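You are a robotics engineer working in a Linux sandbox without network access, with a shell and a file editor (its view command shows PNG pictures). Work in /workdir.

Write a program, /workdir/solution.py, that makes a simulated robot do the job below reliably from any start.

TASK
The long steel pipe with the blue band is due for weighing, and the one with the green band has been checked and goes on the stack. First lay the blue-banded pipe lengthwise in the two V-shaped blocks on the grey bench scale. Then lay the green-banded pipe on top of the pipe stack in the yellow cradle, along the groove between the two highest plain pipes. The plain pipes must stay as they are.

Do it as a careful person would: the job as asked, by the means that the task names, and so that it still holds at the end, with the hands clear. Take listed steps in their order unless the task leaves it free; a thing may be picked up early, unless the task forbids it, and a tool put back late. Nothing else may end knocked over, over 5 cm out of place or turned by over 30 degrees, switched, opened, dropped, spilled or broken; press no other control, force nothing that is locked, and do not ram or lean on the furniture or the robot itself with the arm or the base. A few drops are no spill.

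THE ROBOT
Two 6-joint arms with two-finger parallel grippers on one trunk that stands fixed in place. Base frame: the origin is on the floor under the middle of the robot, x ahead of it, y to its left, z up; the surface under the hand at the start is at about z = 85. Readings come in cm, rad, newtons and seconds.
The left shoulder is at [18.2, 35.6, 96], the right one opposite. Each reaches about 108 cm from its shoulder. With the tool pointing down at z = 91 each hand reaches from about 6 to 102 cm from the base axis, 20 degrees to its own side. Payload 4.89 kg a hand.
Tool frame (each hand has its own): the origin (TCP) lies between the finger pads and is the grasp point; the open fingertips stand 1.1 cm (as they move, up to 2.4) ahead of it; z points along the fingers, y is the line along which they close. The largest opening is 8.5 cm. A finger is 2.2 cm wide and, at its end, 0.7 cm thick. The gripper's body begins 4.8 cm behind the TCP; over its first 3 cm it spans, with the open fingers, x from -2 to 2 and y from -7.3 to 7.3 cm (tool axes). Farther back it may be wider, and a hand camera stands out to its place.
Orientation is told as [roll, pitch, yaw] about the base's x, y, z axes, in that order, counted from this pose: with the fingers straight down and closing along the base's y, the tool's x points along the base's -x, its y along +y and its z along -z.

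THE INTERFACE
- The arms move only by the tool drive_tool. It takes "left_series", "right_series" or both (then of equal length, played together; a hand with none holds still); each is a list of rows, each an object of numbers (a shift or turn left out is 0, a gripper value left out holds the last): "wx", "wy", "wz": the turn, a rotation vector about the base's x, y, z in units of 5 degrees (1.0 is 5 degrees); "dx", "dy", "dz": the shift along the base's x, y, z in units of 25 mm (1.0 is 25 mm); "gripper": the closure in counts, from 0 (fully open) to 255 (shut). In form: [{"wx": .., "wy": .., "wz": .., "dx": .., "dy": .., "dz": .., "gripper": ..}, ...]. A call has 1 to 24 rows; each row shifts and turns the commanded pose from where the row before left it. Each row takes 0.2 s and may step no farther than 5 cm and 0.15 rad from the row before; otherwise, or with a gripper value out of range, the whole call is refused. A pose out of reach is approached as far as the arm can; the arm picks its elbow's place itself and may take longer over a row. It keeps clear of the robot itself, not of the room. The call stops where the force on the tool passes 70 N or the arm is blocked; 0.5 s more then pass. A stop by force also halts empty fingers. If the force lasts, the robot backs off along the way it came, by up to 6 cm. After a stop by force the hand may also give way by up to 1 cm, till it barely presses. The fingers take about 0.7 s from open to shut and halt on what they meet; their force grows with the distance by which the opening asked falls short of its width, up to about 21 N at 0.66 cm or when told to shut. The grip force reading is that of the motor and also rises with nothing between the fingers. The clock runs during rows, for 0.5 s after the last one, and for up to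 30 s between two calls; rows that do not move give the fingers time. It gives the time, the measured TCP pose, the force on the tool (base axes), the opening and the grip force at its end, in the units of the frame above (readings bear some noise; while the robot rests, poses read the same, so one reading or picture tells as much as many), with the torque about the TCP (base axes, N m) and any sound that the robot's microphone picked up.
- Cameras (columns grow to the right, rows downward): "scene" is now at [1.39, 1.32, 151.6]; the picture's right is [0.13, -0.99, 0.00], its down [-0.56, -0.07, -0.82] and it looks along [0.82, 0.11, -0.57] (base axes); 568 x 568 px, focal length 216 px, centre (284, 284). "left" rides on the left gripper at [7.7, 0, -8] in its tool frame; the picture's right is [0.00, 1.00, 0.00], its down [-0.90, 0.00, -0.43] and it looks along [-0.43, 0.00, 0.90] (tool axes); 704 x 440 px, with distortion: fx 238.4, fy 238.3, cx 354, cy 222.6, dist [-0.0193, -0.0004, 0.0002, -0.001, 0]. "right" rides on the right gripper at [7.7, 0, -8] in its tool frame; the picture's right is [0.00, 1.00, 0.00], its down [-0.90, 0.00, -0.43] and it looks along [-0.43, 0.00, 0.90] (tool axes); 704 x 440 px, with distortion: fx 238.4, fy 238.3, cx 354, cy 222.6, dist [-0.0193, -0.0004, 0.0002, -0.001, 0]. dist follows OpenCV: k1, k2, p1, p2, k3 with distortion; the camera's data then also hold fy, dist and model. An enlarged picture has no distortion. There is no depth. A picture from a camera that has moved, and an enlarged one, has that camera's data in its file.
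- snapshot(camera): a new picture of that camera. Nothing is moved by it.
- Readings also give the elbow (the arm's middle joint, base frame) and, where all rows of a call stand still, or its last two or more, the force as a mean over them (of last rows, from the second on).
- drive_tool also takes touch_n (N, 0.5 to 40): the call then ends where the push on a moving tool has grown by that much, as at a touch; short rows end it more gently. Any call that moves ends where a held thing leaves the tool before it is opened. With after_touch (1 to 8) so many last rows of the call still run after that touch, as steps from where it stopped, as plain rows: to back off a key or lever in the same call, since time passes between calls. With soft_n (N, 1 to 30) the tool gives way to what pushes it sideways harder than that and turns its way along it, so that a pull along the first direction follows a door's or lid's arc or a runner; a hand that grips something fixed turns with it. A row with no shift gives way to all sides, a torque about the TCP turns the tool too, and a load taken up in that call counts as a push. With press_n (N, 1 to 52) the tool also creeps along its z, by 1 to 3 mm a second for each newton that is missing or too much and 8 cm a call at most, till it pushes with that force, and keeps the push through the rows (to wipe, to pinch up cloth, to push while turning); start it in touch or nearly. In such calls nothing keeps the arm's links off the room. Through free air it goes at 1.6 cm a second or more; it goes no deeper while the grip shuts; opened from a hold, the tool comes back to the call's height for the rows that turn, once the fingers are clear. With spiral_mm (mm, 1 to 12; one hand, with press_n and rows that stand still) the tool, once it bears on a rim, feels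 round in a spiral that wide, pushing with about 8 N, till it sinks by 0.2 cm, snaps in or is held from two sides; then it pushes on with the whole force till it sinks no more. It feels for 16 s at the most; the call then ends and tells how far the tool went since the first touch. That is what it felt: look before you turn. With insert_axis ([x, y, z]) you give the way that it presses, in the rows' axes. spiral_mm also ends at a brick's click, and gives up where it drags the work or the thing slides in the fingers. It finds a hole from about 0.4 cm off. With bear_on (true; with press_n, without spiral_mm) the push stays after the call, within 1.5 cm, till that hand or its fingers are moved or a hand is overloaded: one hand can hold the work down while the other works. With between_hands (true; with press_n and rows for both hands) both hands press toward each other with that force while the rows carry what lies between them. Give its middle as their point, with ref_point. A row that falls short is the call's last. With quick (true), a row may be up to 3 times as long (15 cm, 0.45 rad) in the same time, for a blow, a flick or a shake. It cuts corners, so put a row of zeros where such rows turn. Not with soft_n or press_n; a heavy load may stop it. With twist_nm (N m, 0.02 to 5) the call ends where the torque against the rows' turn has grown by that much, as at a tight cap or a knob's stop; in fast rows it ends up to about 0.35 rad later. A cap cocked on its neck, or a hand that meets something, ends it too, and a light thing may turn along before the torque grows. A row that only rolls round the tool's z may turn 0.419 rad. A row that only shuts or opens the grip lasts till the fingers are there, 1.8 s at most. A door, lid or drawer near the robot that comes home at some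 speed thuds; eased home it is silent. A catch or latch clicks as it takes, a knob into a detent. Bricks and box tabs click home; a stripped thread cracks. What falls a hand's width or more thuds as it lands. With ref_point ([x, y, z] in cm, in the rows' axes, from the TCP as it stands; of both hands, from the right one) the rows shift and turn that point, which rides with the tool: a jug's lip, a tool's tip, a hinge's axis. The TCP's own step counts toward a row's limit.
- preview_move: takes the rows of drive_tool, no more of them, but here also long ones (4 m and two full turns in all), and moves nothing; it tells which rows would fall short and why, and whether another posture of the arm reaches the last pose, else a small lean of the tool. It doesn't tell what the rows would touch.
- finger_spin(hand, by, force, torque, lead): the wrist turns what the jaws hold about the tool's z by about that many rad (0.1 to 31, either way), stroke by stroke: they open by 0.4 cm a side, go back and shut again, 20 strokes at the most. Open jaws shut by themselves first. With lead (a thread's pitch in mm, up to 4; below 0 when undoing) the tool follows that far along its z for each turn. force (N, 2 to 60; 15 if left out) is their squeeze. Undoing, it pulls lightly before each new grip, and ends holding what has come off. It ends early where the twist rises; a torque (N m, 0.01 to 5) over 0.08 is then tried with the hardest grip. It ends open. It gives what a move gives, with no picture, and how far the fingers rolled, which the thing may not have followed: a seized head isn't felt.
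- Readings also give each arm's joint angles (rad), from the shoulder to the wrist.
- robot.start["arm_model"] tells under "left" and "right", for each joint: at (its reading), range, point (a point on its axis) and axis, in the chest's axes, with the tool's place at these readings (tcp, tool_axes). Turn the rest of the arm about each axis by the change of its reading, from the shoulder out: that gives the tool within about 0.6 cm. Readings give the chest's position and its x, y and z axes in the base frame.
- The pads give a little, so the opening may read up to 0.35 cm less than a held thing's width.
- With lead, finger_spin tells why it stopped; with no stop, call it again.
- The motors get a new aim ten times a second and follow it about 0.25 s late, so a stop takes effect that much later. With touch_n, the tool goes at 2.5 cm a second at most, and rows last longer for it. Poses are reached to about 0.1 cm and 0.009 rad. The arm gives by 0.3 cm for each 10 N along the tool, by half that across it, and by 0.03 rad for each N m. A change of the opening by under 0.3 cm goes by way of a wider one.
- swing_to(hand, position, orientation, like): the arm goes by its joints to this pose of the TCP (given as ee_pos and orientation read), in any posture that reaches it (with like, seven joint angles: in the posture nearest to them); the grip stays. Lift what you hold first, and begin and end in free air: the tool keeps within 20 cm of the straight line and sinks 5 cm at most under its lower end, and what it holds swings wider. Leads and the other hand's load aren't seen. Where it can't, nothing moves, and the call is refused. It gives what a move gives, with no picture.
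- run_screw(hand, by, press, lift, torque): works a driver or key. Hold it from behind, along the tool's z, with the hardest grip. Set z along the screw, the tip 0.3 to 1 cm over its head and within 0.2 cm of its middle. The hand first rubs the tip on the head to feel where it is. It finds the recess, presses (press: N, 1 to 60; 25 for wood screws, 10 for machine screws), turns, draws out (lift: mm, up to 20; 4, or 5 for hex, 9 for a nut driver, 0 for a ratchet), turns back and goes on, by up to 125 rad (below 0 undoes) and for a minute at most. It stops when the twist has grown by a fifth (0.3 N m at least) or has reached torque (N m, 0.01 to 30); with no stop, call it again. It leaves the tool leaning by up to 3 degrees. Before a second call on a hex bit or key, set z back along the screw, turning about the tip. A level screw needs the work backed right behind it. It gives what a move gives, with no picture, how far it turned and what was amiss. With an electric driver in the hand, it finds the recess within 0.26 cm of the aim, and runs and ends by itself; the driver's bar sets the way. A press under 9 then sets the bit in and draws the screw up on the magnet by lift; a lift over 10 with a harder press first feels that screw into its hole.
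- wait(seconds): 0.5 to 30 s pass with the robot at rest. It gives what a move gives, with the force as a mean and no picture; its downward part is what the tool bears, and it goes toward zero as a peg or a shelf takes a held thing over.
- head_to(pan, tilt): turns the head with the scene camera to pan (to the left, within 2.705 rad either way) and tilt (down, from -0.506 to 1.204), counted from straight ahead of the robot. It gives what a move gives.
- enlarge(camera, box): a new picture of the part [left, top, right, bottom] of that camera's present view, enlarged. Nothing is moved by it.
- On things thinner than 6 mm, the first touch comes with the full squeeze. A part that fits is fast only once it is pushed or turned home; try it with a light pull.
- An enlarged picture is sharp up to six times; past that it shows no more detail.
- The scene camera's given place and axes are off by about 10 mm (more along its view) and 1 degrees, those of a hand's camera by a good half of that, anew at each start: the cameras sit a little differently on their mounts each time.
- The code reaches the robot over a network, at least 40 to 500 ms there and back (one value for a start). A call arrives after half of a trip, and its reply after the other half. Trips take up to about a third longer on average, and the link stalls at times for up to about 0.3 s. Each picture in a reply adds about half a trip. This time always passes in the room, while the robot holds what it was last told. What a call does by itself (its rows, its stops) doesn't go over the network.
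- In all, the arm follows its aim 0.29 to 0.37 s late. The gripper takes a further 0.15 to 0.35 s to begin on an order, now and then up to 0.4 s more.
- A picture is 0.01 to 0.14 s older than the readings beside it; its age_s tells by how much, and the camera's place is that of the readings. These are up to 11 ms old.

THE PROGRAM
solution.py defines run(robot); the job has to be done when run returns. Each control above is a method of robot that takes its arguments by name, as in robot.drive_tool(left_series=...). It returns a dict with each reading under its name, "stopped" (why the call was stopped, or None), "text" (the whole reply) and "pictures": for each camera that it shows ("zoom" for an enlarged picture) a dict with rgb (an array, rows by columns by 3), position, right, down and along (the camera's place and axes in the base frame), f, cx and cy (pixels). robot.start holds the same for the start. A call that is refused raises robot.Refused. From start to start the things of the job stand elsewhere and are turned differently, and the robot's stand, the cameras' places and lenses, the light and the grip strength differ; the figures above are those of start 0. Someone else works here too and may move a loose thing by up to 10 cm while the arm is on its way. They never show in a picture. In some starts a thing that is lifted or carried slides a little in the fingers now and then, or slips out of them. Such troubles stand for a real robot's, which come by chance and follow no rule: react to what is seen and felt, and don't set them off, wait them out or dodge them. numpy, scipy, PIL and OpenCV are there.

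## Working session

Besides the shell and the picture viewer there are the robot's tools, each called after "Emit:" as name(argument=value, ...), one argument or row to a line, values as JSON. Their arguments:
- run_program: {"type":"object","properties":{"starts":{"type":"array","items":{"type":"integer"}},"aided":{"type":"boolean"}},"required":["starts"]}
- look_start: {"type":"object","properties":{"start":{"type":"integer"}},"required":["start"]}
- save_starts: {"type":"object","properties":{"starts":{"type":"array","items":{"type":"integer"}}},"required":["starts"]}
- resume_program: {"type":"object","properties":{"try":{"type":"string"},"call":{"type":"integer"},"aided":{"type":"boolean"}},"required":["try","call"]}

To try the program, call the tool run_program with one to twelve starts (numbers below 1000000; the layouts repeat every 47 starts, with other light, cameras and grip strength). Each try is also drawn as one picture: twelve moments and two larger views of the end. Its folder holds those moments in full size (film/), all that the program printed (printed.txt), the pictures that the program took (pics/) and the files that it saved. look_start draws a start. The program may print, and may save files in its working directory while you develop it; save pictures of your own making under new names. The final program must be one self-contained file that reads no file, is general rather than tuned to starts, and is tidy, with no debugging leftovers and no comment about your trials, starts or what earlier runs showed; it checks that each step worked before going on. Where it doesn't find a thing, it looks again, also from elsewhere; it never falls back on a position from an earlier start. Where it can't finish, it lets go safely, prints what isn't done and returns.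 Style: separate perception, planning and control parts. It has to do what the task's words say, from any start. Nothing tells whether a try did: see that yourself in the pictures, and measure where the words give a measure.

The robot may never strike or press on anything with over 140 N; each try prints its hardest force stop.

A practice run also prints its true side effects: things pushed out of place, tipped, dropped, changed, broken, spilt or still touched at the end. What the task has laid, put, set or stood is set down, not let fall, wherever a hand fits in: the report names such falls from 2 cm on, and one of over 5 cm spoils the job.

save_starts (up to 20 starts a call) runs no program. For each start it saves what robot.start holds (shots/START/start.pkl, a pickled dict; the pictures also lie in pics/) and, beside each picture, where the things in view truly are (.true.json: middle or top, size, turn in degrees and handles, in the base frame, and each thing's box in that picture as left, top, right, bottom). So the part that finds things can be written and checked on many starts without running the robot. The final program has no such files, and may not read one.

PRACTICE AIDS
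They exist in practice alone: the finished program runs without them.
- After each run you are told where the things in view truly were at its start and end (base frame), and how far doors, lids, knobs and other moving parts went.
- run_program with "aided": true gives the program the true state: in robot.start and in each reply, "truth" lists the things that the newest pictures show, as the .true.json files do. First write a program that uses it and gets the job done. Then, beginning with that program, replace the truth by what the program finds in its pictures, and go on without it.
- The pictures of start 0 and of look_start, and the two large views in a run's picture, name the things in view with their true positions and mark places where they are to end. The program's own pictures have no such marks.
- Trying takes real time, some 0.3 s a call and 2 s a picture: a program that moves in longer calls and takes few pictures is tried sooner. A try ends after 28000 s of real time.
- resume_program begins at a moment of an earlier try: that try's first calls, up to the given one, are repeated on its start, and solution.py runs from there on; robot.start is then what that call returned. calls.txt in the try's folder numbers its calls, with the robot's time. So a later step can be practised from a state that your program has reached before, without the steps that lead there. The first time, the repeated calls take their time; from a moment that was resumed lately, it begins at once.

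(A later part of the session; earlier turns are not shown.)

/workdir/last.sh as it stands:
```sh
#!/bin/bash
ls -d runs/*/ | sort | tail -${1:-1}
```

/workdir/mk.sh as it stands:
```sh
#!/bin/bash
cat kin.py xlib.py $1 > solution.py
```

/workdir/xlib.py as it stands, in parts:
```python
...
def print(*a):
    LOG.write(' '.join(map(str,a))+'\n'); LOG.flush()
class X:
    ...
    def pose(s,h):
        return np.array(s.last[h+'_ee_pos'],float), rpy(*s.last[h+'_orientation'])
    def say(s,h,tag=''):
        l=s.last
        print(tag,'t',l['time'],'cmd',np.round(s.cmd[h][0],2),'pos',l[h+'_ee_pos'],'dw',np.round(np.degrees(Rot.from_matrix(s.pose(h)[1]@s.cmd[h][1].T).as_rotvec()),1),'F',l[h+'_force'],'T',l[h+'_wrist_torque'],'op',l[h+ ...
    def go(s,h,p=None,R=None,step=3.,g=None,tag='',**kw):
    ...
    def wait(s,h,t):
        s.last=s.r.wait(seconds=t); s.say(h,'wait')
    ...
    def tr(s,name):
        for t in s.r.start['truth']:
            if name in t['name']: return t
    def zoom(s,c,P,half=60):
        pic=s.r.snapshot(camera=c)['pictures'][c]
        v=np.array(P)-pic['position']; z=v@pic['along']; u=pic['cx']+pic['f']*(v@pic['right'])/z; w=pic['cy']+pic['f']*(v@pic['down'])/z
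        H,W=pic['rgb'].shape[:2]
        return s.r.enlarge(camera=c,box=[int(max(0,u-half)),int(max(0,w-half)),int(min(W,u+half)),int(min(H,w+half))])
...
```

```bash
cd /workdir; d=$(./last.sh); cat $d/log.txt | cut -c1-230; ls $d/pics | grep zoom.png | tr '\n' ' '
```

```text
TWIST
 t 3.5 cmd [ 62.8 -20.  106.1] pos [62.92, -20.0, 106.11] dw [ 0.1  0.1 -0. ] F [-0.2, -0.5, -0.1] T [-0.03, 0.0, -0.01] op 8.5 0.1 [([79.8, -20.0, 94.4], -90.0, 32, [89.2, 99.7])]
 t 6.6 cmd [ 62.8 -20.   94.1] pos [62.87, -20.14, 94.09] dw [0. 0. 0.] F [1.1, -0.9, -0.4] T [0.01, -0.03, 0.0] op 8.5 0.0 [([79.8, -20.0, 94.4], -90.0, 32, [89.2, 99.7])]
12 t 7.7 cmd [ 62.8 -20.   94.1] pos [62.86, -20.06, 94.1] dw [ 0.   0.  -0.2] F [-0.7, -0.3, 0.5] T [-0.02, 0.02, 0.0] op 8.5 0.1 [([79.8, -20.0, 94.4], -90.0, 32, [89.2, 99.7])]
16 t 8.6 cmd [ 62.8 -20.   94.1] pos [62.87, -20.04, 94.09] dw [ 0.   0.  -0.3] F [-0.2, 0.6, 0.0] T [-0.02, -0.01, -0.02] op 8.5 0.6 [([79.8, -20.0, 94.4], -90.0, 32, [89.2, 99.7])]
18 t 9.5 cmd [ 62.8 -20.   94.1] pos [62.87, -20.04, 94.09] dw [-0.1  0.1 -1.9] F [0.5, 0.4, -0.9] T [-0.02, 0.08, -1.01] op 8.56 0.9 [([79.8, -20.0, 94.4], -90.0, 32, [89.2, 99.7])]
20 t 10.4 cmd [ 62.8 -20.   94.1] pos [62.88, -20.04, 94.09] dw [-0.3  0.2 -3.6] F [0.0, 1.0, -0.1] T [-0.03, 0.1, -1.89] op 8.6 1.4 [([79.8, -20.0, 94.4], -90.0, 32, [89.2, 99.7])]
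22 t 11.3 cmd [ 62.8 -20.   94.1] pos [62.88, -20.04, 94.08] dw [-0.3  0.3 -5.3] F [0.8, 1.1, 0.9] T [-0.07, 0.05, -3.01] op 8.6 1.6 [([79.8, -20.0, 94.4], -90.0, 32, [89.2, 99.7])]
 t 13.0 cmd [ 62.8 -20.   96.6] pos [62.97, -20.37, 95.45] dw [-0.   1.3 -4.6] F [6.4, -6.9, -24.3] T [0.21, 0.31, -2.63] op 8.63 1.0 [([79.9, -20.2, 95.0], -88.0, 33, [88.9, 101.2])]
wait t 14.7 cmd [ 62.8 -20.   96.6] pos [62.97, -20.38, 95.45] dw [-0.1  1.2 -4.5] F [6.6, -7.4, -25.0] T [0.2, 0.3, -2.63] op 8.63 0.9 [([79.9, -20.2, 95.0], -88.0, 33, [88.9, 101.2])]
 t 16.7 cmd [ 62.8 -20.   94.1] pos [62.81, -20.05, 94.14] dw [-0.4 -0.  -5. ] F [-4.2, 3.9, 0.8] T [-0.26, -0.05, -2.89] op 8.63 1.9 [([79.8, -20.0, 94.4], -90.0, 32, [89.2, 99.7])]
 t 18.2 cmd [ 62.8 -20.   94.1] pos [62.89, -20.02, 94.18] dw [-0.1 -0.2 -0.2] F [0.9, -1.2, 0.0] T [0.03, 0.0, 0.0] op 8.55 0.0 [([79.8, -20.0, 94.4], -90.0, 32, [89.2, 99.7])]
 t 19.9 cmd [ 62.8 -20.  109.1] pos [62.79, -20.03, 109.07] dw [ 0.   0.  -0.1] F [0.4, -0.1, -0.2] T [-0.02, 0.0, 0.02] op 8.55 0.0 [([79.8, -20.0, 94.4], -90.0, 32, [89.2, 99.7])]
 t 24.2 cmd [ 35. -60. 130.] pos [35.05, -59.99, 129.92] dw [ 0.1 -0.2 -0.1] F [-1.0, -0.5, 0.1] T [0.02, 0.02, -0.02] op 8.55 0.1 [([79.8, -20.0, 94.4], -90.0, 32, [89.2, 99.7])]
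 t 26.6 cmd [ 55.  10. 125.] pos [54.85, 9.99, 125.05] dw [ 0.1  0.1 -0. ] F [-0.2, 0.0, -0.1] T [-0.02, -0.06, 0.01] op 8.51 0.2 [([79.8, -20.0, 94.4], -90.0, 32, [89.2, 99.7])]
swing t 30.1 cmd [ 73.23  -7.64 112.4 ] pos [73.21, -7.68, 112.34] dw [-0.1 -0.2 -0.1] F [0.0, -0.8, 0.0] T [0.02, 0.02, -0.01] op 8.51 0.1 [([79.8, -20.0, 94.4], -90.0, 32, [89.2, 99.7])]
  q [ 0.25  0.57  1.24  0.24 -0.74  1.57] [0.253, 0.574, 0.0, 1.239, 0.248, -0.74, 1.574]
 t 32.1 cmd [ 75.11 -11.17  94.4 ] pos [75.14, -11.13, 94.47] dw [-0.2 -0.2 -0.1] F [-0.4, -0.5, 0.8] T [-0.03, 0.01, 0.03] op 8.51 0.1 [([79.8, -20.0, 94.4], -90.0, 32, [89.2, 99.7])]
 t 34.9 cmd [ 79.8 -20.   94.4] pos [79.76, -19.91, 94.47] dw [-0.1 -0.2 -0.1] F [-1.1, 2.3, 0.5] T [0.04, 0.01, -0.06] op 8.51 0.0 [([79.8, -20.0, 94.4], -90.0, 32, [89.2, 99.7])]
grip t 36.8 cmd [ 79.8 -20.   94.4] pos [79.74, -19.91, 94.39] dw [ 0.  -0.1 -0.1] F [-0.4, 4.6, 0.0] T [0.14, -0.09, 0.16] op 7.63 30.8 [([79.8, -20.0, 94.4], -90.0, 32, [89.2, 99.7])]
 t 39.6 cmd [ 79.8 -20.   98.4] pos [79.86, -19.94, 97.58] dw [ 0.4  0.6 -0.2] F [0.6, -0.6, -46.5] T [0.07, -0.04, -0.01] op 7.63 30.6 [([79.8, -20.1, 97.6], -90.0, 31, [92.2, 102.9])]
8 t 41.9 cmd [ 79.8 -20.   98.4] pos [79.84, -19.92, 98.45] dw [ 0.2  0.5 -0. ] F [0.1, 0.2, -46.2] T [0.12, 0.01, -0.01] op 7.59 30.8 [([79.8, -20.1, 98.4], -90.0, 22, [93.4, 103.4])]
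wait t 44.5 cmd [ 79.8 -20.   98.4] pos [79.84, -19.93, 98.44] dw [ 0.2  0.5 -0. ] F [-0.6, -0.1, -46.9] T [0.06, -0.02, -0.04] op 7.59 30.9 [([79.8, -20.1, 98.4], -90.0, 22, [93.3, 103.4])]
12 t 45.5 cmd [ 79.8 -20.   98.4] pos [79.81, -19.99, 98.08] dw [0.3 0.9 0.1] F [1.0, 0.1, -48.4] T [0.05, 0.09, 0.0] op 7.59 30.2 [([79.8, -20.2, 98.0], -90.0, 17, [93.2, 102.9])]
wait t 48.1 cmd [ 79.8 -20.   98.4] pos [79.82, -19.91, 98.45] dw [0.3 0.7 0. ] F [0.2, -0.2, -46.1] T [0.13, 0.03, 0.01] op 7.63 30.6 [([79.8, -20.1, 98.4], -90.0, 17, [93.6, 103.2])]
16 t 49.0 cmd [ 79.8 -20.   98.4] pos [79.8, -19.94, 98.49] dw [0.2 0.6 0.1] F [0.2, -0.1, -46.6] T [0.1, 0.0, 0.01] op 7.63 30.7 [([79.8, -20.2, 98.4], -90.0, 13, [93.8, 103.0])]
wait t 51.6 cmd [ 79.8 -20.   98.4] pos [79.83, -19.94, 98.48] dw [0.2 0.5 0.1] F [0.2, -0.1, -46.6] T [0.11, -0.02, 0.03] op 7.63 30.7 [([79.8, -20.2, 98.4], -90.0, 13, [93.7, 103.0])]
20 t 52.5 cmd [ 79.8 -20.   98.4] pos [79.77, -19.94, 98.47] dw [0.2 0.8 0.1] F [-0.3, -1.2, -47.3] T [0.14, -0.01, 0.02] op 7.63 30.6 [([79.7, -20.2, 98.3], -90.0, 9, [94.0, 102.7])]
wait t 55.1 cmd [ 79.8 -20.   98.4] pos [79.79, -19.92, 98.47] dw [0.1 0.6 0.1] F [0.0, -0.5, -46.5] T [0.13, -0.03, 0.04] op 7.63 30.4 [([79.8, -20.2, 98.3], -90.0, 9, [94.0, 102.7])]
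25 t 56.1 cmd [ 79.8 -20.   98.4] pos [79.83, -20.03, 97.93] dw [0.3 0.6 0.3] F [-3.0, 5.6, -52.2] T [0.12, 0.18, 0.21] op 7.63 31.3 [([79.8, -20.4, 97.7], -89.0, 1, [93.6, 101.8])]
wait t 58.7 cmd [ 79.8 -20.   98.4] pos [79.73, -19.93, 99.2] dw [-0.1 -0.2 -0.2] F [-0.6, -0.3, 0.4] T [0.01, 0.01, 0.02] op 0.0 24.7 [([79.2, -24.5, 92.6], -55.0, 63, [84.1, 101.1])]
013_zoom.png 042_zoom.png 
```

```bash
cd /workdir; cat >> xlib.py <<'E'
def rx(a): return Rot.from_euler('x',a,degrees=True).as_matrix()
def rz(a): return Rot.from_euler('z',a,degrees=True).as_matrix()
def ry(a): return Rot.from_euler('y',a,degrees=True).as_matrix()
def follow(x,paths,tag='',**kw):
    rows={}
    for h,P in paths.items():
        rows[h]=[];p0,Ra=x.cmd[h]
        for p,R in P:
            rows[h].append(dict(zip(('dx','dy','dz','wx','wy','wz'),map(float,np.r_[(p-p0)/2.5,np.degrees(Rot.from_matrix(R@Ra.T).as_rotvec())/5])))); p0,Ra=p,R
        x.cmd[h]=P[-1]; n=len(P)
    for i in range(0,n,24):
        x.last=x.r.drive_tool(**{h+'_series':r[i:i+24] for h,r in rows.items()},**kw)
        extra=[l for l in x.last['text'].split('\n') if not l.startswith(('time','left_','right_','chest','head','left joints','right joints'))]
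        if extra: print('   NOTE',str(extra)[:250])
        if x.last['stopped']:
            for h in paths: x.cmd[h]=x.pose(h)
            break
    for h in paths: x.say(h,tag+' '+h[0])
def carry(x,c,d,yaw,n,tag='',hands=('left','right')):
    """shift by d and turn by yaw about c"""
    c=np.array(c,float);d=np.array(d,float)
    follow(x,{h:[(c+d*t+rz(yaw*t)@(x.cmd[h][0]-c),rz(yaw*t)@x.cmd[h][1]) for t in (1-np.cos(np.pi*np.arange(1,n+1)/n))/2] for h in hands},tag)
def twist(x,a,n=2,tag=''):
    follow(x,{h:[(x.cmd[h][0],x.cmd[h][1]@rz(v*t/n)) for t in range(1,n+1)] for h,v in a.items()},tag)
def grip2(x,g):
    x.last=x.r.drive_tool(left_series=[{'gripper':g}],right_series=[{'gripper':g}]); x.say('left','grip'); x.say('right','grip')
E
cat > e1.py <<'E'
def run(robot):
    x=X(robot); x.watch='green'
    g=np.array(x.tr('green')['centre'])
    pl=g+[-13,0,-0.3]; pr=g+[9,0,-0.3]
    x.go('right',pr+[-3,0,12]); x.go('right',pr+[0,0,6]); x.go('right',pr,step=1)
    x.go('left',[50,5,115]); x.go('left',pl+[0,0,8]); x.go('left',pl,step=1)
    grip2(x,255)
    for a in (3,3,3,4,4,3,2): twist(x,{'left':a,'right':-a},tag='tw')
    carry(x,g,[-0.5,0,3],0,8,'lift')
    carry(x,g,[-0.5,0,5],0,8,'lift'); x.zoom('scene',g,70)
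    g=g+[-1,0,8]
    carry(x,g,[-8,20,0],0,20,'move'); g=g+[-8,20,0]
    carry(x,g,[-15,10,0],-90,30,'turn'); g=g+[-15,10,0]
    x.wait('left',10); x.say('right')
    carry(x,g,[0,0,-11],0,16,'down')
    for k in range(4): carry(x,g,[0,0,-0.8],0,3,'down')
    twist(x,{'left':-22,'right':22},4); grip2(x,0)
    carry(x,g,[0,0,12],0,8,'up'); x.wait('left',5); x.zoom('scene',[56,10,89],70)
E
./mk.sh e1.py
```

```text
(no output)
```

Emit:
run_program(
  starts=[0],
  aided=true,
)

```text
start 0: the program ran to its end; ended at 89 s after 33 calls; force stops 0; side effects: none; picture: runs/012_start0/film.png
truly, at the start (base frame, cm): blue-marked steel pipe middle [75.8, 50.0, 110.9], turned -90.0 degrees; scale cradle top [74.0, -37.2, 92.3], turned -90.0 degrees; green-marked steel pipe middle [79.8, -20.0, 94.4], turned -90.0 degrees; pipe stack top top [76.0, 50.0, 107.1], turned -90.0 degrees; gauge anvil middle [52.0, -20.0, 93.0], slid to -0.0 (shut 0.0, open 6.2)
truly, at the end (base frame, cm): blue-marked steel pipe middle [75.8, 50.0, 110.9], turned -90.0 degrees; scale cradle top [74.0, -37.2, 92.3], turned -90.0 degrees; green-marked steel pipe middle [55.8, 9.8, 88.8], turned 179.0 degrees; gauge anvil middle [52.0, -20.0, 93.0], slid to -0.0 (shut 0.0, open 6.2); steel pipe middle [75.3, 38.5, 91.2], turned -90.0 degrees; steel pipe middle [75.9, 42.3, 97.8], turned -90.0 degrees; steel pipe middle [76.1, 46.1, 104.4], turned -90.0 degrees; steel pipe middle [75.9, 46.1, 91.2], turned -90.0 degrees; steel pipe middle [76.4, 50.0, 97.8], turned -90.0 degrees; red end cap middle [88.5, 3.0, 90.5], turned -10.0 degrees; red end cap middle [89.0, 24.0, 90.5], turned -90.0 degrees; pipe sample ring middle [88.5, 3.0, 88.0], turned -10.0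 degrees; pipe sample ring middle [89.0, 24.0, 88.0], turned -90.0 degrees; rubber stamp middle [88.0, -8.0, 88.9], turned -85.0 degrees; steel pipe middle [76.2, 53.8, 104.4], turned -90.0 degrees; pipe sample ring middle [90.0, 13.5, 88.0], turned -50.0 degrees
truly, parts that move: gauge anvil slides from 0 (shut) to 62 (open) mm: -0 at the start, -0 to -0 on the way, -0 at the end; gauge power key slides from 0 (shut) to 4 (open) mm: -0 at the start, -0 to -0 on the way, -0 at the end; ink pad lid turns from 180 (shut) to 0 (open) degrees: -0 at the start, -0 to -0 on the way, -0 at the end; tare key slides from 0 (shut) to 4 (open) mm: -0 at the start, -0 to -0 on the way, -0 at the end; left bench drawer slides from 0 (shut) to 340 (open) mm: 0 at the start, 0 to 0 on the way, 0 at the end
```

```bash
cd /workdir; d=$(./last.sh); tail -n +6 $d/log.txt | sed 's/ cmd \[[^]]*\]//' | tr -d ',' | cut -c1-200; ls $d/pics | grep zoom.png | tr '\n' ' '
```

```text
 t 19.4 pos [66.72 -20.1 94.14] dw [0. 0. 0.] F [-0.2 -0.4 0.5] T [-0.01 0.0 -0.02] op 8.53 0.1 [([79.8 -20.0 94.4] -90.0 32 [89.2 99.7])]
grip t 21.7 pos [66.74 -20.02 94.16] dw [-0.1  0.   0. ] F [-1.4 4.2 0.2] T [-0.71 -0.08 0.03] op 7.6 21.0 [([79.8 -20.0 94.4] -90.0 32 [89.2 99.7])]
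grip t 21.7 pos [88.71 -20.02 94.09] dw [-0.3  0.1 -0.1] F [-0.7 -3.0 2.9] T [0.15 -0.02 -0.01] op 7.63 20.9 [([79.8 -20.0 94.4] -90.0 32 [89.2 99.7])]
tw l t 23.1 pos [66.75 -20.02 94.15] dw [-0.3 -0.1  1.9] F [-1.2 3.8 0.2] T [-0.08 -0.04 1.11] op 7.63 20.8 [([79.8 -20.0 94.4] -90.0 32 [89.2 99.7])]
tw r t 23.1 pos [88.66 -20.02 94.08] dw [-0.3  0.2 -1.9] F [-0.8 -2.7 0.5] T [-0.4 -0.04 -1.06] op 7.66 21.3 [([79.8 -20.0 94.4] -90.0 32 [89.2 99.7])]
tw l t 24.5 pos [66.79 -20.03 94.1] dw [-0.3  0.   2.1] F [-0.2 4.3 0.3] T [-0.08 -0.05 1.23] op 7.76 21.2 [([79.8 -20.0 94.4] -90.0 32 [89.2 99.7])]
tw r t 24.5 pos [88.72 -20.02 94.01] dw [-0.3  0.  -2. ] F [-1.7 -3.4 0.2] T [-0.23 -0.02 -1.19] op 7.75 20.3 [([79.8 -20.0 94.4] -90.0 32 [89.2 99.7])]
tw l t 25.9 pos [66.76 -20.03 94.06] dw [-0.1  0.   2.4] F [-1.5 5.0 -0.2] T [-0.33 0.05 1.33] op 7.93 20.9 [([79.8 -20.0 94.4] -90.0 32 [89.2 99.7])]
tw r t 25.9 pos [88.73 -20.02 93.97] dw [-0.2  0.3 -2.5] F [-1.7 -4.4 -0.6] T [0.09 0.07 -1.32] op 7.91 20.6 [([79.8 -20.0 94.4] -90.0 32 [89.2 99.7])]
tw l t 28.2 pos [66.76 -20.02 93.99] dw [-0.2  0.   2.5] F [-0.6 2.4 0.5] T [-0.64 0.24 1.25] op 8.12 20.9 [([79.8 -20.0 94.4] -90.0 32 [89.2 99.6])]
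tw r t 28.2 pos [88.75 -20.03 93.93] dw [-0.4  0.1 -2.3] F [0.5 -2.8 -1.0] T [0.35 0.24 -1.22] op 8.17 21.0 [([79.8 -20.0 94.4] -90.0 32 [89.2 99.6])]
tw l t 29.7 pos [66.78 -20.04 93.95] dw [-0.2 -0.2  2.9] F [1.5 1.8 0.9] T [-0.1 -0.01 1.72] op 8.41 20.8 [([79.8 -20.0 94.4] -90.0 31 [89.2 99.6])]
tw r t 29.7 pos [88.72 -20.02 93.89] dw [-0.2  0.2 -3.2] F [-0.1 -2.4 -0.2] T [0.1 0.12 -1.75] op 8.37 20.9 [([79.8 -20.0 94.4] -90.0 31 [89.2 99.6])]
tw l t 31.2 pos [66.73 -20.04 93.91] dw [0.  0.  3.5] F [-2.2 4.1 -0.7] T [-0.08 -0.05 1.9] op 8.55 20.3 [([79.8 -20.0 94.4] -90.0 31 [89.2 99.6])]
tw r t 31.2 pos [88.74 -20.01 93.86] dw [-0.3  0.3 -3.5] F [-4.1 -4.4 -0.6] T [0.16 0.09 -2.01] op 8.55 20.9 [([79.8 -20.0 94.4] -90.0 31 [89.2 99.6])]
tw l t 32.7 pos [66.7 -20.0 93.92] dw [-0.1  0.1  5.2] F [-3.4 3.8 -0.6] T [0.16 -0.13 2.81] op 8.59 20.7 [([79.9 -20.0 94.4] -90.0 31 [89.2 99.6])]
tw r t 32.7 pos [88.74 -20.01 93.88] dw [-0.2  0.3 -5.2] F [-1.3 -3.8 0.3] T [-0.16 -0.12 -2.79] op 8.59 21.1 [([79.9 -20.0 94.4] -90.0 31 [89.2 99.6])]
lift l t 35.4 pos [66.44 -20.07 97.05] dw [ 0.3 -0.1  5.3] F [-1.4 1.8 -17.3] T [0.13 -0.17 3.14] op 8.59 20.5 [([79.6 -20.0 97.1] -89.0 29 [91.4 102.9])]
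lift r t 35.4 pos [88.42 -19.94 96.93] dw [-0.3 -0.  -5.1] F [1.3 -1.3 -28.8] T [-0.16 -0.16 -2.85] op 8.59 21.1 [([79.6 -20.0 97.1] -89.0 29 [91.4 102.9])]
lift l t 37.9 pos [65.92 -20.16 102.09] dw [ 0.4 -0.1  5.7] F [-2.2 -0.4 -16.9] T [0.26 -0.15 3.37] op 8.59 20.9 [([79.1 -20.0 102.2] -89.0 29 [96.6 107.9])]
lift r t 37.9 pos [87.92 -19.94 102.1] dw [-0.2 -0.1 -4.6] F [2.6 0.6 -29.1] T [-0.27 -0.2 -3.54] op 8.59 20.5 [([79.1 -20.0 102.2] -89.0 29 [96.6 107.9])]
move l t 43.8 pos [57.89 -0.05 102.0] dw [-0.4  0.5  5.6] F [1.0 -1.8 -20.8] T [-0.14 0.22 3.26] op 8.59 21.0 [([71.0 0.0 101.7] -89.0 30 [96.0 107.5])]
move r t 43.8 pos [79.78 0.11 102.25] dw [ 0.6  0.8 -4.7] F [-1.6 0.9 -25.8] T [0.14 0.21 -3.61] op 8.59 20.9 [([71.0 0.0 101.7] -89.0 30 [96.0 107.5])]
turn l t 51.8 pos [55.94 23.08 102.16] dw [-0.   0.2  4.2] F [4.2 2.1 -19.5] T [0.04 0.11 5.28] op 8.62 20.5 [([55.8 9.9 101.4] 179.0 30 [96.1 106.6])]
turn r t 51.8 pos [55.63 1.05 102.11] dw [-0.   0.2 -6.1] F [-4.4 -2.2 -29.2] T [0.08 -0.16 -4.38] op 8.59 20.2 [([55.8 9.9 101.4] 179.0 30 [96.1 106.6])]
wait t 62.7 pos [55.93 23.08 102.16] dw [0.1 0.2 4.1] F [5.6 1.4 -20.3] T [0.23 -0.08 5.26] op 8.62 20.2 [([55.8 9.9 101.4] 179.0 30 [96.1 106.6])]
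 t 62.7 pos [55.63 1.05 102.11] dw [-0.   0.2 -6. ] F [-4.0 -1.5 -26.6] T [-0.12 0.05 -4.2] op 8.59 20.8 [([55.8 9.9 101.4] 179.0 30 [96.1 106.6])]
down l t 66.9 pos [55.93 22.99 91.05] dw [-0.1  0.1  4. ] F [5.1 -2.0 -18.7] T [-0.16 0.12 5.34] op 8.62 20.6 [([55.8 9.8 90.3] 179.0 30 [85.1 95.6])]
down r t 66.9 pos [55.66 1.0 91.12] dw [-0.   0.3 -5.9] F [-6.0 1.0 -29.1] T [0.16 -0.12 -4.29] op 8.59 20.9 [([55.8 9.8 90.3] 179.0 30 [85.1 95.6])]
down l t 68.5 pos [55.93 23.0 90.39] dw [0.1 0.1 3.9] F [5.9 -0.9 -19.0] T [0.18 0.2 5.31] op 8.62 20.4 [([55.8 9.8 89.6] 179.0 30 [84.4 94.8])]
down r t 68.5 pos [55.65 1.02 90.36] dw [ 0.1  0.2 -5.9] F [-4.1 0.1 -27.4] T [0.11 -0.23 -4.28] op 8.59 20.4 [([55.8 9.8 89.6] 179.0 30 [84.4 94.8])]
down l t 70.1 pos [55.94 23.02 89.6] dw [0.  0.1 4. ] F [3.2 0.4 -17.8] T [-0.35 -0.81 5.42] op 8.62 20.7 [([55.8 9.8 88.8] 179.0 30 [83.6 94.0])]
down r t 70.1 pos [55.66 1.02 89.55] dw [ 0.   0.2 -5.9] F [-3.3 -0.3 -25.6] T [-0.37 0.79 -4.43] op 8.59 20.9 [([55.8 9.8 88.8] 179.0 30 [83.6 94.0])]
down l t 71.7 pos [56.02 23.02 89.54] dw [-0.1 -0.5  4. ] F [0.5 5.1 -6.2] T [-1.82 -2.66 5.47] op 8.62 20.9 [([55.9 9.8 88.8] 179.0 30 [83.6 94.0])]
down r t 71.7 pos [55.76 1.04 89.57] dw [ 0.3  0.1 -6.1] F [0.4 0.6 -6.2] T [-1.47 2.47 -3.85] op 8.59 21.4 [([55.9 9.8 88.8] 179.0 30 [83.6 94.0])]
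down l t 73.4 pos [56.08 22.99 89.49] dw [-0.1 -0.7  3.8] F [-3.8 4.1 21.9] T [-0.02 0.22 5.53] op 8.62 20.8 [([55.9 9.8 88.8] 179.0 30 [83.6 94.0])]
down r t 73.4 pos [55.72 1.04 89.39] dw [ 0.3 -0.  -6.3] F [-2.0 0.1 5.2] T [0.08 -0.06 -3.76] op 8.59 20.6 [([55.9 9.8 88.8] 179.0 30 [83.6 94.0])]
 l t 76.0 pos [56.03 22.8 88.77] dw [ 0.1 -0.4 -0.8] F [4.1 -0.7 0.4] T [0.08 -0.23 -0.35] op 7.59 20.8 [([55.8 9.8 88.8] 179.0 30 [83.6 94.0])]
 r t 76.0 pos [55.71 1.06 88.83] dw [ 0.2 -0.2 -0.3] F [-1.0 2.7 -1.1] T [-0.06 0.23 -0.22] op 7.56 20.2 [([55.8 9.8 88.8] 179.0 30 [83.6 94.0])]
grip t 79.4 pos [55.98 22.78 88.82] dw [ 0.1 -0.3 -0.8] F [-0.1 -1.2 0.0] T [-0.02 -0.02 0.02] op 8.54 0.0 [([55.8 9.8 88.8] 179.0 30 [83.6 94.0])]
grip t 79.4 pos [55.61 1.07 88.79] dw [-0.1  0.  -0.1] F [0.3 -0.6 -0.3] T [-0.01 -0.03 0.01] op 8.52 0.0 [([55.8 9.8 88.8] 179.0 30 [83.6 94.0])]
up l t 82.1 pos [55.69 23.0 99.93] dw [0.1 0.  0. ] F [0.1 0.2 -0.3] T [0.06 0.03 0.02] op 8.54 0.1 [([55.8 9.8 88.8] 179.0 30 [83.6 94.0])]
up r t 82.1 pos [55.56 1.13 99.9] dw [-0.1  0.  -0. ] F [-0.2 -0.1 0.3] T [0.04 -0.01 -0.01] op 8.52 0.0 [([55.8 9.8 88.8] 179.0 30 [83.6 94.0])]
wait t 87.9 pos [55.69 23.01 99.92] dw [0.1 0.1 0. ] F [0.0 0.4 0.2] T [-0.01 -0.01 -0.02] op 8.54 0.0 [([55.8 9.8 88.8] 179.0 30 [83.6 94.0])]
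024_zoom.png 046_zoom.png 
```

```bash
cd /workdir; ls -la; cat kin.py; cat xlib.py; cat mk.sh last.sh
```

```text
total 68
drwxr-xr-x  6 agent agent 4096 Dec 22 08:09 .
drwxr-xr-x 22 root  root  4096 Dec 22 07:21 ..
-rw-r--r--  1 agent agent  858 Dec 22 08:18 e1.py
-rw-r--r--  1 agent agent 1089 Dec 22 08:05 geo.py
-rw-r--r--  1 agent agent 2225 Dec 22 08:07 kin.py
-rwxr-xr-x  1 agent agent   49 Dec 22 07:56 last.sh
-rwxr-xr-x  1 agent agent   48 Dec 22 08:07 mk.sh
-rw-r--r--  1 agent agent  527 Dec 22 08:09 mont.py
drwxr-xr-x  2 agent agent 4096 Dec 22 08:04 pics
drwxr-xr-x 16 agent agent 4096 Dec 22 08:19 runs
drwxr-xr-x 54 agent agent 4096 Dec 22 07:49 shots
-rw-r--r--  1 agent agent 7686 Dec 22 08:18 solution.py
drwxr-xr-x  3 agent agent 4096 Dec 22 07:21 start0
-rw-r--r--  1 agent agent  324 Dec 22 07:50 tr.py
-rw-r--r--  1 agent agent 4603 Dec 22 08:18 xlib.py
import numpy as np
from scipy.spatial.transform import Rotation as Rot
UP=np.array([0,0,1.])
class Kin:
    L1,L2,D4,D5,D6=42.5,39.2,13.4,10.0,24.2
    def __init__(s,hand):
        s.m=1. if hand=='right' else -1.
        s.M=np.diag([1,s.m,1.]); s.B=np.array([6,-42,96.])
        s.lo=np.array([-2.967,-1.658,0.035,-1.152,-2.967,-3.054]); s.hi=np.array([2.967,1.955,2.862,4.765,2.967,3.054])
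    def fk(s,q):
        q1,q2,q3,q4,q5,q6=q
        e=np.array([np.cos(q1),np.sin(q1),0]);a=np.array([-np.sin(q1),np.cos(q1),0])
        el=s.B+s.L1*(np.sin(q2)*e+np.cos(q2)*UP); w1=el+s.L2*(np.sin(q2+q3)*e+np.cos(q2+q3)*UP)
        t=q2+q3-q4; d=np.cos(t)*e-np.sin(t)*UP; w=-np.cos(t)*UP-np.sin(t)*e
        z=w*np.sin(q5)+a*np.cos(q5); x0=-d; y0=np.cross(z,x0)
        x=x0*np.cos(q6)+y0*np.sin(q6); y=np.cross(z,x)
        w2=w1+s.D4*a; w3=w2+s.D5*d; p=w3+s.D6*z
        R=s.M@np.c_[x,y,z]@s.M
        return s.M@p,R,np.array([s.B,el,w1,w2,w3])@s.M
    def ik(s,p,R,branch):
        p=s.M@p; R=s.M@R@s.M; z=R[:,2]; w3=p-s.D6*z; v=w3-s.B; r=np.hypot(v[0],v[1])
        if r<=s.D4: return None
        q1=np.arctan2(v[1],v[0])-np.arcsin(s.D4/r)
        e=np.array([np.cos(q1),np.sin(q1),0]);a=np.array([-np.sin(q1),np.cos(q1),0])
        q5=branch*np.arccos(np.clip(z@a,-1,1))
        w=(z-a*(z@a))/np.sin(q5); t=np.arctan2(-w@e,-w@UP); d=np.cos(t)*e-np.sin(t)*UP
        k=v-s.D5*d; h,u=k@e,k[2]; c=(h*h+u*u-s.L1**2-s.L2**2)/(2*s.L1*s.L2)
        if abs(c)>1: return None
        q3=np.arccos(c); q2=np.arctan2(h,u)-np.arctan2(s.L2*np.sin(q3),s.L1+s.L2*c)
        q4=(q2+q3-t-s.lo[3])%(2*np.pi)+s.lo[3]
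        x0=-d;y0=np.cross(z,x0); q6=np.arctan2(R[:,0]@y0,R[:,0]@x0)
        q=np.array([q1,q2,q3,q4,q5,q6])
        return q if np.all(q>=s.lo) and np.all(q<=s.hi) else None
def q7(q): return [float(v) for v in (q[0],q[1],0,*q[2:])]
def q6(q): return np.delete(np.array(q),2)
def forkR(yaw,up=0,roll=0,flip=1):
    """tool z horizontal at yaw (deg), tilted up; tool y vertical (flip=+1: up)"""
    yaw,up,roll=np.radians([yaw,up,roll])
    z=np.array([np.cos(yaw)*np.cos(up),np.sin(yaw)*np.cos(up),np.sin(up)]); y=flip*(UP-z*z[2]); y/=np.linalg.norm(y)
    return Rot.from_rotvec(z*roll).as_matrix()@np.c_[np.cross(y,z),y,z]
import numpy as np, pickle
from scipy.spatial.transform import Rotation as Rot
R0=np.diag([-1.,1.,-1.])
def rpy(r,p,y): return Rot.from_euler('xyz',[r,p,y]).as_matrix()@R0
LOG=open('log.txt','w')
def print(*a):
    LOG.write(' '.join(map(str,a))+'\n'); LOG.flush()
class X:
    def __init__(s,robot):
        s.r=robot; s.last=robot.start; s.cmd={h:s.pose(h) for h in('left','right')}; s.log=[]; s.watch='blue'
    def pose(s,h):
        return np.array(s.last[h+'_ee_pos'],float), rpy(*s.last[h+'_orientation'])
    def say(s,h,tag=''):
        l=s.last
        print(tag,'t',l['time'],'cmd',np.round(s.cmd[h][0],2),'pos',l[h+'_ee_pos'],'dw',np.round(np.degrees(Rot.from_matrix(s.pose(h)[1]@s.cmd[h][1].T).as_rotvec()),1),'F',l[h+'_force'],'T',l[h+'_wrist_torque'],'op',l[h+'_opening'],l[h+'_finger_force'],[(t['centre'],t['yaw'],t['tilt'],t['foot_top_z']) for t in l.get('truth',[]) if s.watch in t['name']])
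    def go(s,h,p=None,R=None,step=3.,g=None,tag='',**kw):
        p0,Ra=s.cmd[h]
        p=p0 if p is None else np.array(p,float); R=Ra if R is None else R
        w=Rot.from_matrix(R@Ra.T).as_rotvec(); d=p-p0
        n=int(max(1,np.ceil(np.linalg.norm(d)/step),np.ceil(np.linalg.norm(w)/0.12)))
        row=dict(zip(('dx','dy','dz','wx','wy','wz'),map(float,np.r_[d/n/2.5,np.degrees(w)/n/5])))
        if g is not None: row['gripper']=g
        while n>0:
            k=min(n,24); n-=k
            s.last=s.r.drive_tool(**{h+'_series':[row]*k},**kw)
            if s.last['stopped']: break
        s.cmd[h]=(p,R) if not s.last['stopped'] else s.pose(h)
        extra=[l for l in s.last['text'].split('\n') if not l.startswith(('time','left_','right_','chest','head','left joints','right joints'))]
        if extra: print('   NOTE',str(extra)[:150])
        if np.linalg.norm(s.pose(h)[0]-s.cmd[h][0])>2: s.cmd[h]=s.pose(h)
        s.say(h,tag); return s.last
    def grip(s,h,g,n=1):
        s.last=s.r.drive_tool(**{h+'_series':[{'gripper':g}]*n}); s.say(h,'grip')
    def wait(s,h,t):
        s.last=s.r.wait(seconds=t); s.say(h,'wait')
    def snap(s,c):
        return s.r.snapshot(camera=c)
    def tr(s,name):
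        for t in s.r.start['truth']:
            if name in t['name']: return t
    def zoom(s,c,P,half=60):
        pic=s.r.snapshot(camera=c)['pictures'][c]
        v=np.array(P)-pic['position']; z=v@pic['along']; u=pic['cx']+pic['f']*(v@pic['right'])/z; w=pic['cy']+pic['f']*(v@pic['down'])/z
        H,W=pic['rgb'].shape[:2]
        return s.r.enlarge(camera=c,box=[int(max(0,u-half)),int(max(0,w-half)),int(min(W,u+half)),int(min(H,w+half))])
def frame(z,y):
    z=np.array(z,float); z/=np.linalg.norm(z); y=np.array(y,float); y-=z*(y@z); y/=np.linalg.norm(y)
    return np.c_[np.cross(y,z),y,z]
def ori(R): return [float(v) for v in Rot.from_matrix(R@R0.T).as_euler('xyz')]
def swing(x,h,p,R,branch):
    q=Kin(h).ik(np.array(p,float),R,branch)
    x.last=x.r.swing_to(hand=h,position=[float(v) for v in p],orientation=ori(R),like=q7(q)); x.cmd[h]=(np.array(p,float),R); x.say(h,'swing'); print('  q',q.round(2),x.last[h+'_joint angles'])
def rx(a): return Rot.from_euler('x',a,degrees=True).as_matrix()
def rz(a): return Rot.from_euler('z',a,degrees=True).as_matrix()
def ry(a): return Rot.from_euler('y',a,degrees=True).as_matrix()
def follow(x,paths,tag='',**kw):
    rows={}
    for h,P in paths.items():
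        rows[h]=[];p0,Ra=x.cmd[h]
        for p,R in P:
            rows[h].append(dict(zip(('dx','dy','dz','wx','wy','wz'),map(float,np.r_[(p-p0)/2.5,np.degrees(Rot.from_matrix(R@Ra.T).as_rotvec())/5])))); p0,Ra=p,R
        x.cmd[h]=P[-1]; n=len(P)
    for i in range(0,n,24):
        x.last=x.r.drive_tool(**{h+'_series':r[i:i+24] for h,r in rows.items()},**kw)
        extra=[l for l in x.last['text'].split('\n') if not l.startswith(('time','left_','right_','chest','head','left joints','right joints'))]
        if extra: print('   NOTE',str(extra)[:250])
        if x.last['stopped']:
            for h in paths: x.cmd[h]=x.pose(h)
            break
    for h in paths: x.say(h,tag+' '+h[0])
def carry(x,c,d,yaw,n,tag='',hands=('left','right')):
    """shift by d and turn by yaw about c"""
    c=np.array(c,float);d=np.array(d,float)
    follow(x,{h:[(c+d*t+rz(yaw*t)@(x.cmd[h][0]-c),rz(yaw*t)@x.cmd[h][1]) for t in (1-np.cos(np.pi*np.arange(1,n+1)/n))/2] for h in hands},tag)
def twist(x,a,n=2,tag=''):
    follow(x,{h:[(x.cmd[h][0],x.cmd[h][1]@rz(v*t/n)) for t in range(1,n+1)] for h,v in a.items()},tag)
def grip2(x,g):
    x.last=x.r.drive_tool(left_series=[{'gripper':g}],right_series=[{'gripper':g}]); x.say('left','grip'); x.say('right','grip')
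#!/bin/bash
cat kin.py xlib.py $1 > solution.py
#!/bin/bash
ls -d runs/*/ | sort | tail -${1:-1}
```

```bash
cd /workdir; cat e1.py; cat geo.py; cat tr.py; cat mont.py; ls runs shots | head -100
```

```text
def run(robot):
    x=X(robot); x.watch='green'
    g=np.array(x.tr('green')['centre'])
    pl=g+[-13,0,-0.3]; pr=g+[9,0,-0.3]
    x.go('right',pr+[-3,0,12]); x.go('right',pr+[0,0,6]); x.go('right',pr,step=1)
    x.go('left',[50,5,115]); x.go('left',pl+[0,0,8]); x.go('left',pl,step=1)
    grip2(x,255)
    for a in (3,3,3,4,4,3,2): twist(x,{'left':a,'right':-a},tag='tw')
    carry(x,g,[-0.5,0,3],0,8,'lift')
    carry(x,g,[-0.5,0,5],0,8,'lift'); x.zoom('scene',g,70)
    g=g+[-1,0,8]
    carry(x,g,[-8,20,0],0,20,'move'); g=g+[-8,20,0]
    carry(x,g,[-15,10,0],-90,30,'turn'); g=g+[-15,10,0]
    x.wait('left',10); x.say('right')
    carry(x,g,[0,0,-11],0,16,'down')
    for k in range(4): carry(x,g,[0,0,-0.8],0,3,'down')
    twist(x,{'left':-22,'right':22},4); grip2(x,0)
    carry(x,g,[0,0,12],0,8,'up'); x.wait('left',5); x.zoom('scene',[56,10,89],70)
import json,numpy as np,cv2
from PIL import Image
def cam(path):
    c=json.load(open(path+'.json')); 
    for k in('position','right','down','along'): c[k]=np.array(c[k])
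    c['rgb']=np.array(Image.open(path+'.png').convert('RGB')); return c
def ray(c,u,v):
    x,y=(u-c['cx'])/c['f'],(v-c['cy'])/c.get('fy',c['f'])
    if 'dist' in c:
        x,y=cv2.undistortPoints(np.array([[[x,y]]],float),np.eye(3),np.array(c['dist'],float))[0,0]
    d=c['along']+x*c['right']+y*c['down']; return d/np.linalg.norm(d)
def tri(obs):
    A=np.zeros((3,3));b=np.zeros(3)
    for c,u,v in obs:
        d=ray(c,u,v);M=np.eye(3)-np.outer(d,d);A+=M;b+=M@c['position']
    return np.linalg.solve(A,b)
def onz(c,u,v,z):
    d=ray(c,u,v); return c['position']+d*(z-c['position'][2])/d[2]
def proj(c,P):
    v=np.atleast_2d(P)-c['position']; z=v@c['along']; x=v@c['right']/z; y=v@c['down']/z
    if 'dist' in c:
        k=c['dist']; r=x*x+y*y; g=1+k[0]*r+k[1]*r*r+k[4]*r**3
        x,y=x*g+2*k[2]*x*y+k[3]*(r+2*x*x),y*g+k[2]*(r+2*y*y)+2*k[3]*x*y
    return np.c_[c['cx']+c['f']*x,c['cy']+c.get('fy',c['f'])*y]
import json,pickle,os
def truth(s):
    th={}
    for c in ['scene','left','right']:
        for t in json.load(open(f'shots/{s}/pics/000_{c}.true.json'))['things']:
            th[t['name']]=t
    return th
def start(s): return pickle.load(open(f'shots/{s}/start.pkl','rb'))
ALL=sorted(int(x) for x in os.listdir('shots'))
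import sys,glob
from PIL import Image
d=sys.argv[1]; H=int(sys.argv[2]); ims=[]
for n in sys.argv[3:]:
    im=Image.open(glob.glob(f'{d}/{n}*.png')[0]).convert('RGB'); ims.append(im.resize((int(im.width*H/im.height),H),Image.LANCZOS))
rows=[[]];w=0
for im in ims:
    if w+im.width>1500: rows.append([]);w=0
    rows[-1].append(im);w+=im.width
W=Image.new('RGB',(max(sum(i.width for i in r) for r in rows),H*len(rows)))
for j,r in enumerate(rows):
    x=0
    for im in r: W.paste(im,(x,j*H)); x+=im.width
W.save('pics/a.png')
runs:
002_start1
005_start0
006_start0
007_start0
007_start2
007_start3
007_start5
007_start6
007_start7
008_start0
009_start3
010_start3
011_start32
012_start0

shots:
0
1
10
11
12
13
14
15
16
17
18
19
2
20
21
22
23
24
25
26
27
28
29
3
30
31
32
33
34
35
36
37
38
39
4
40
41
42
43
44
45
46
47
48
5
51
56
57
6
7
8
9
```

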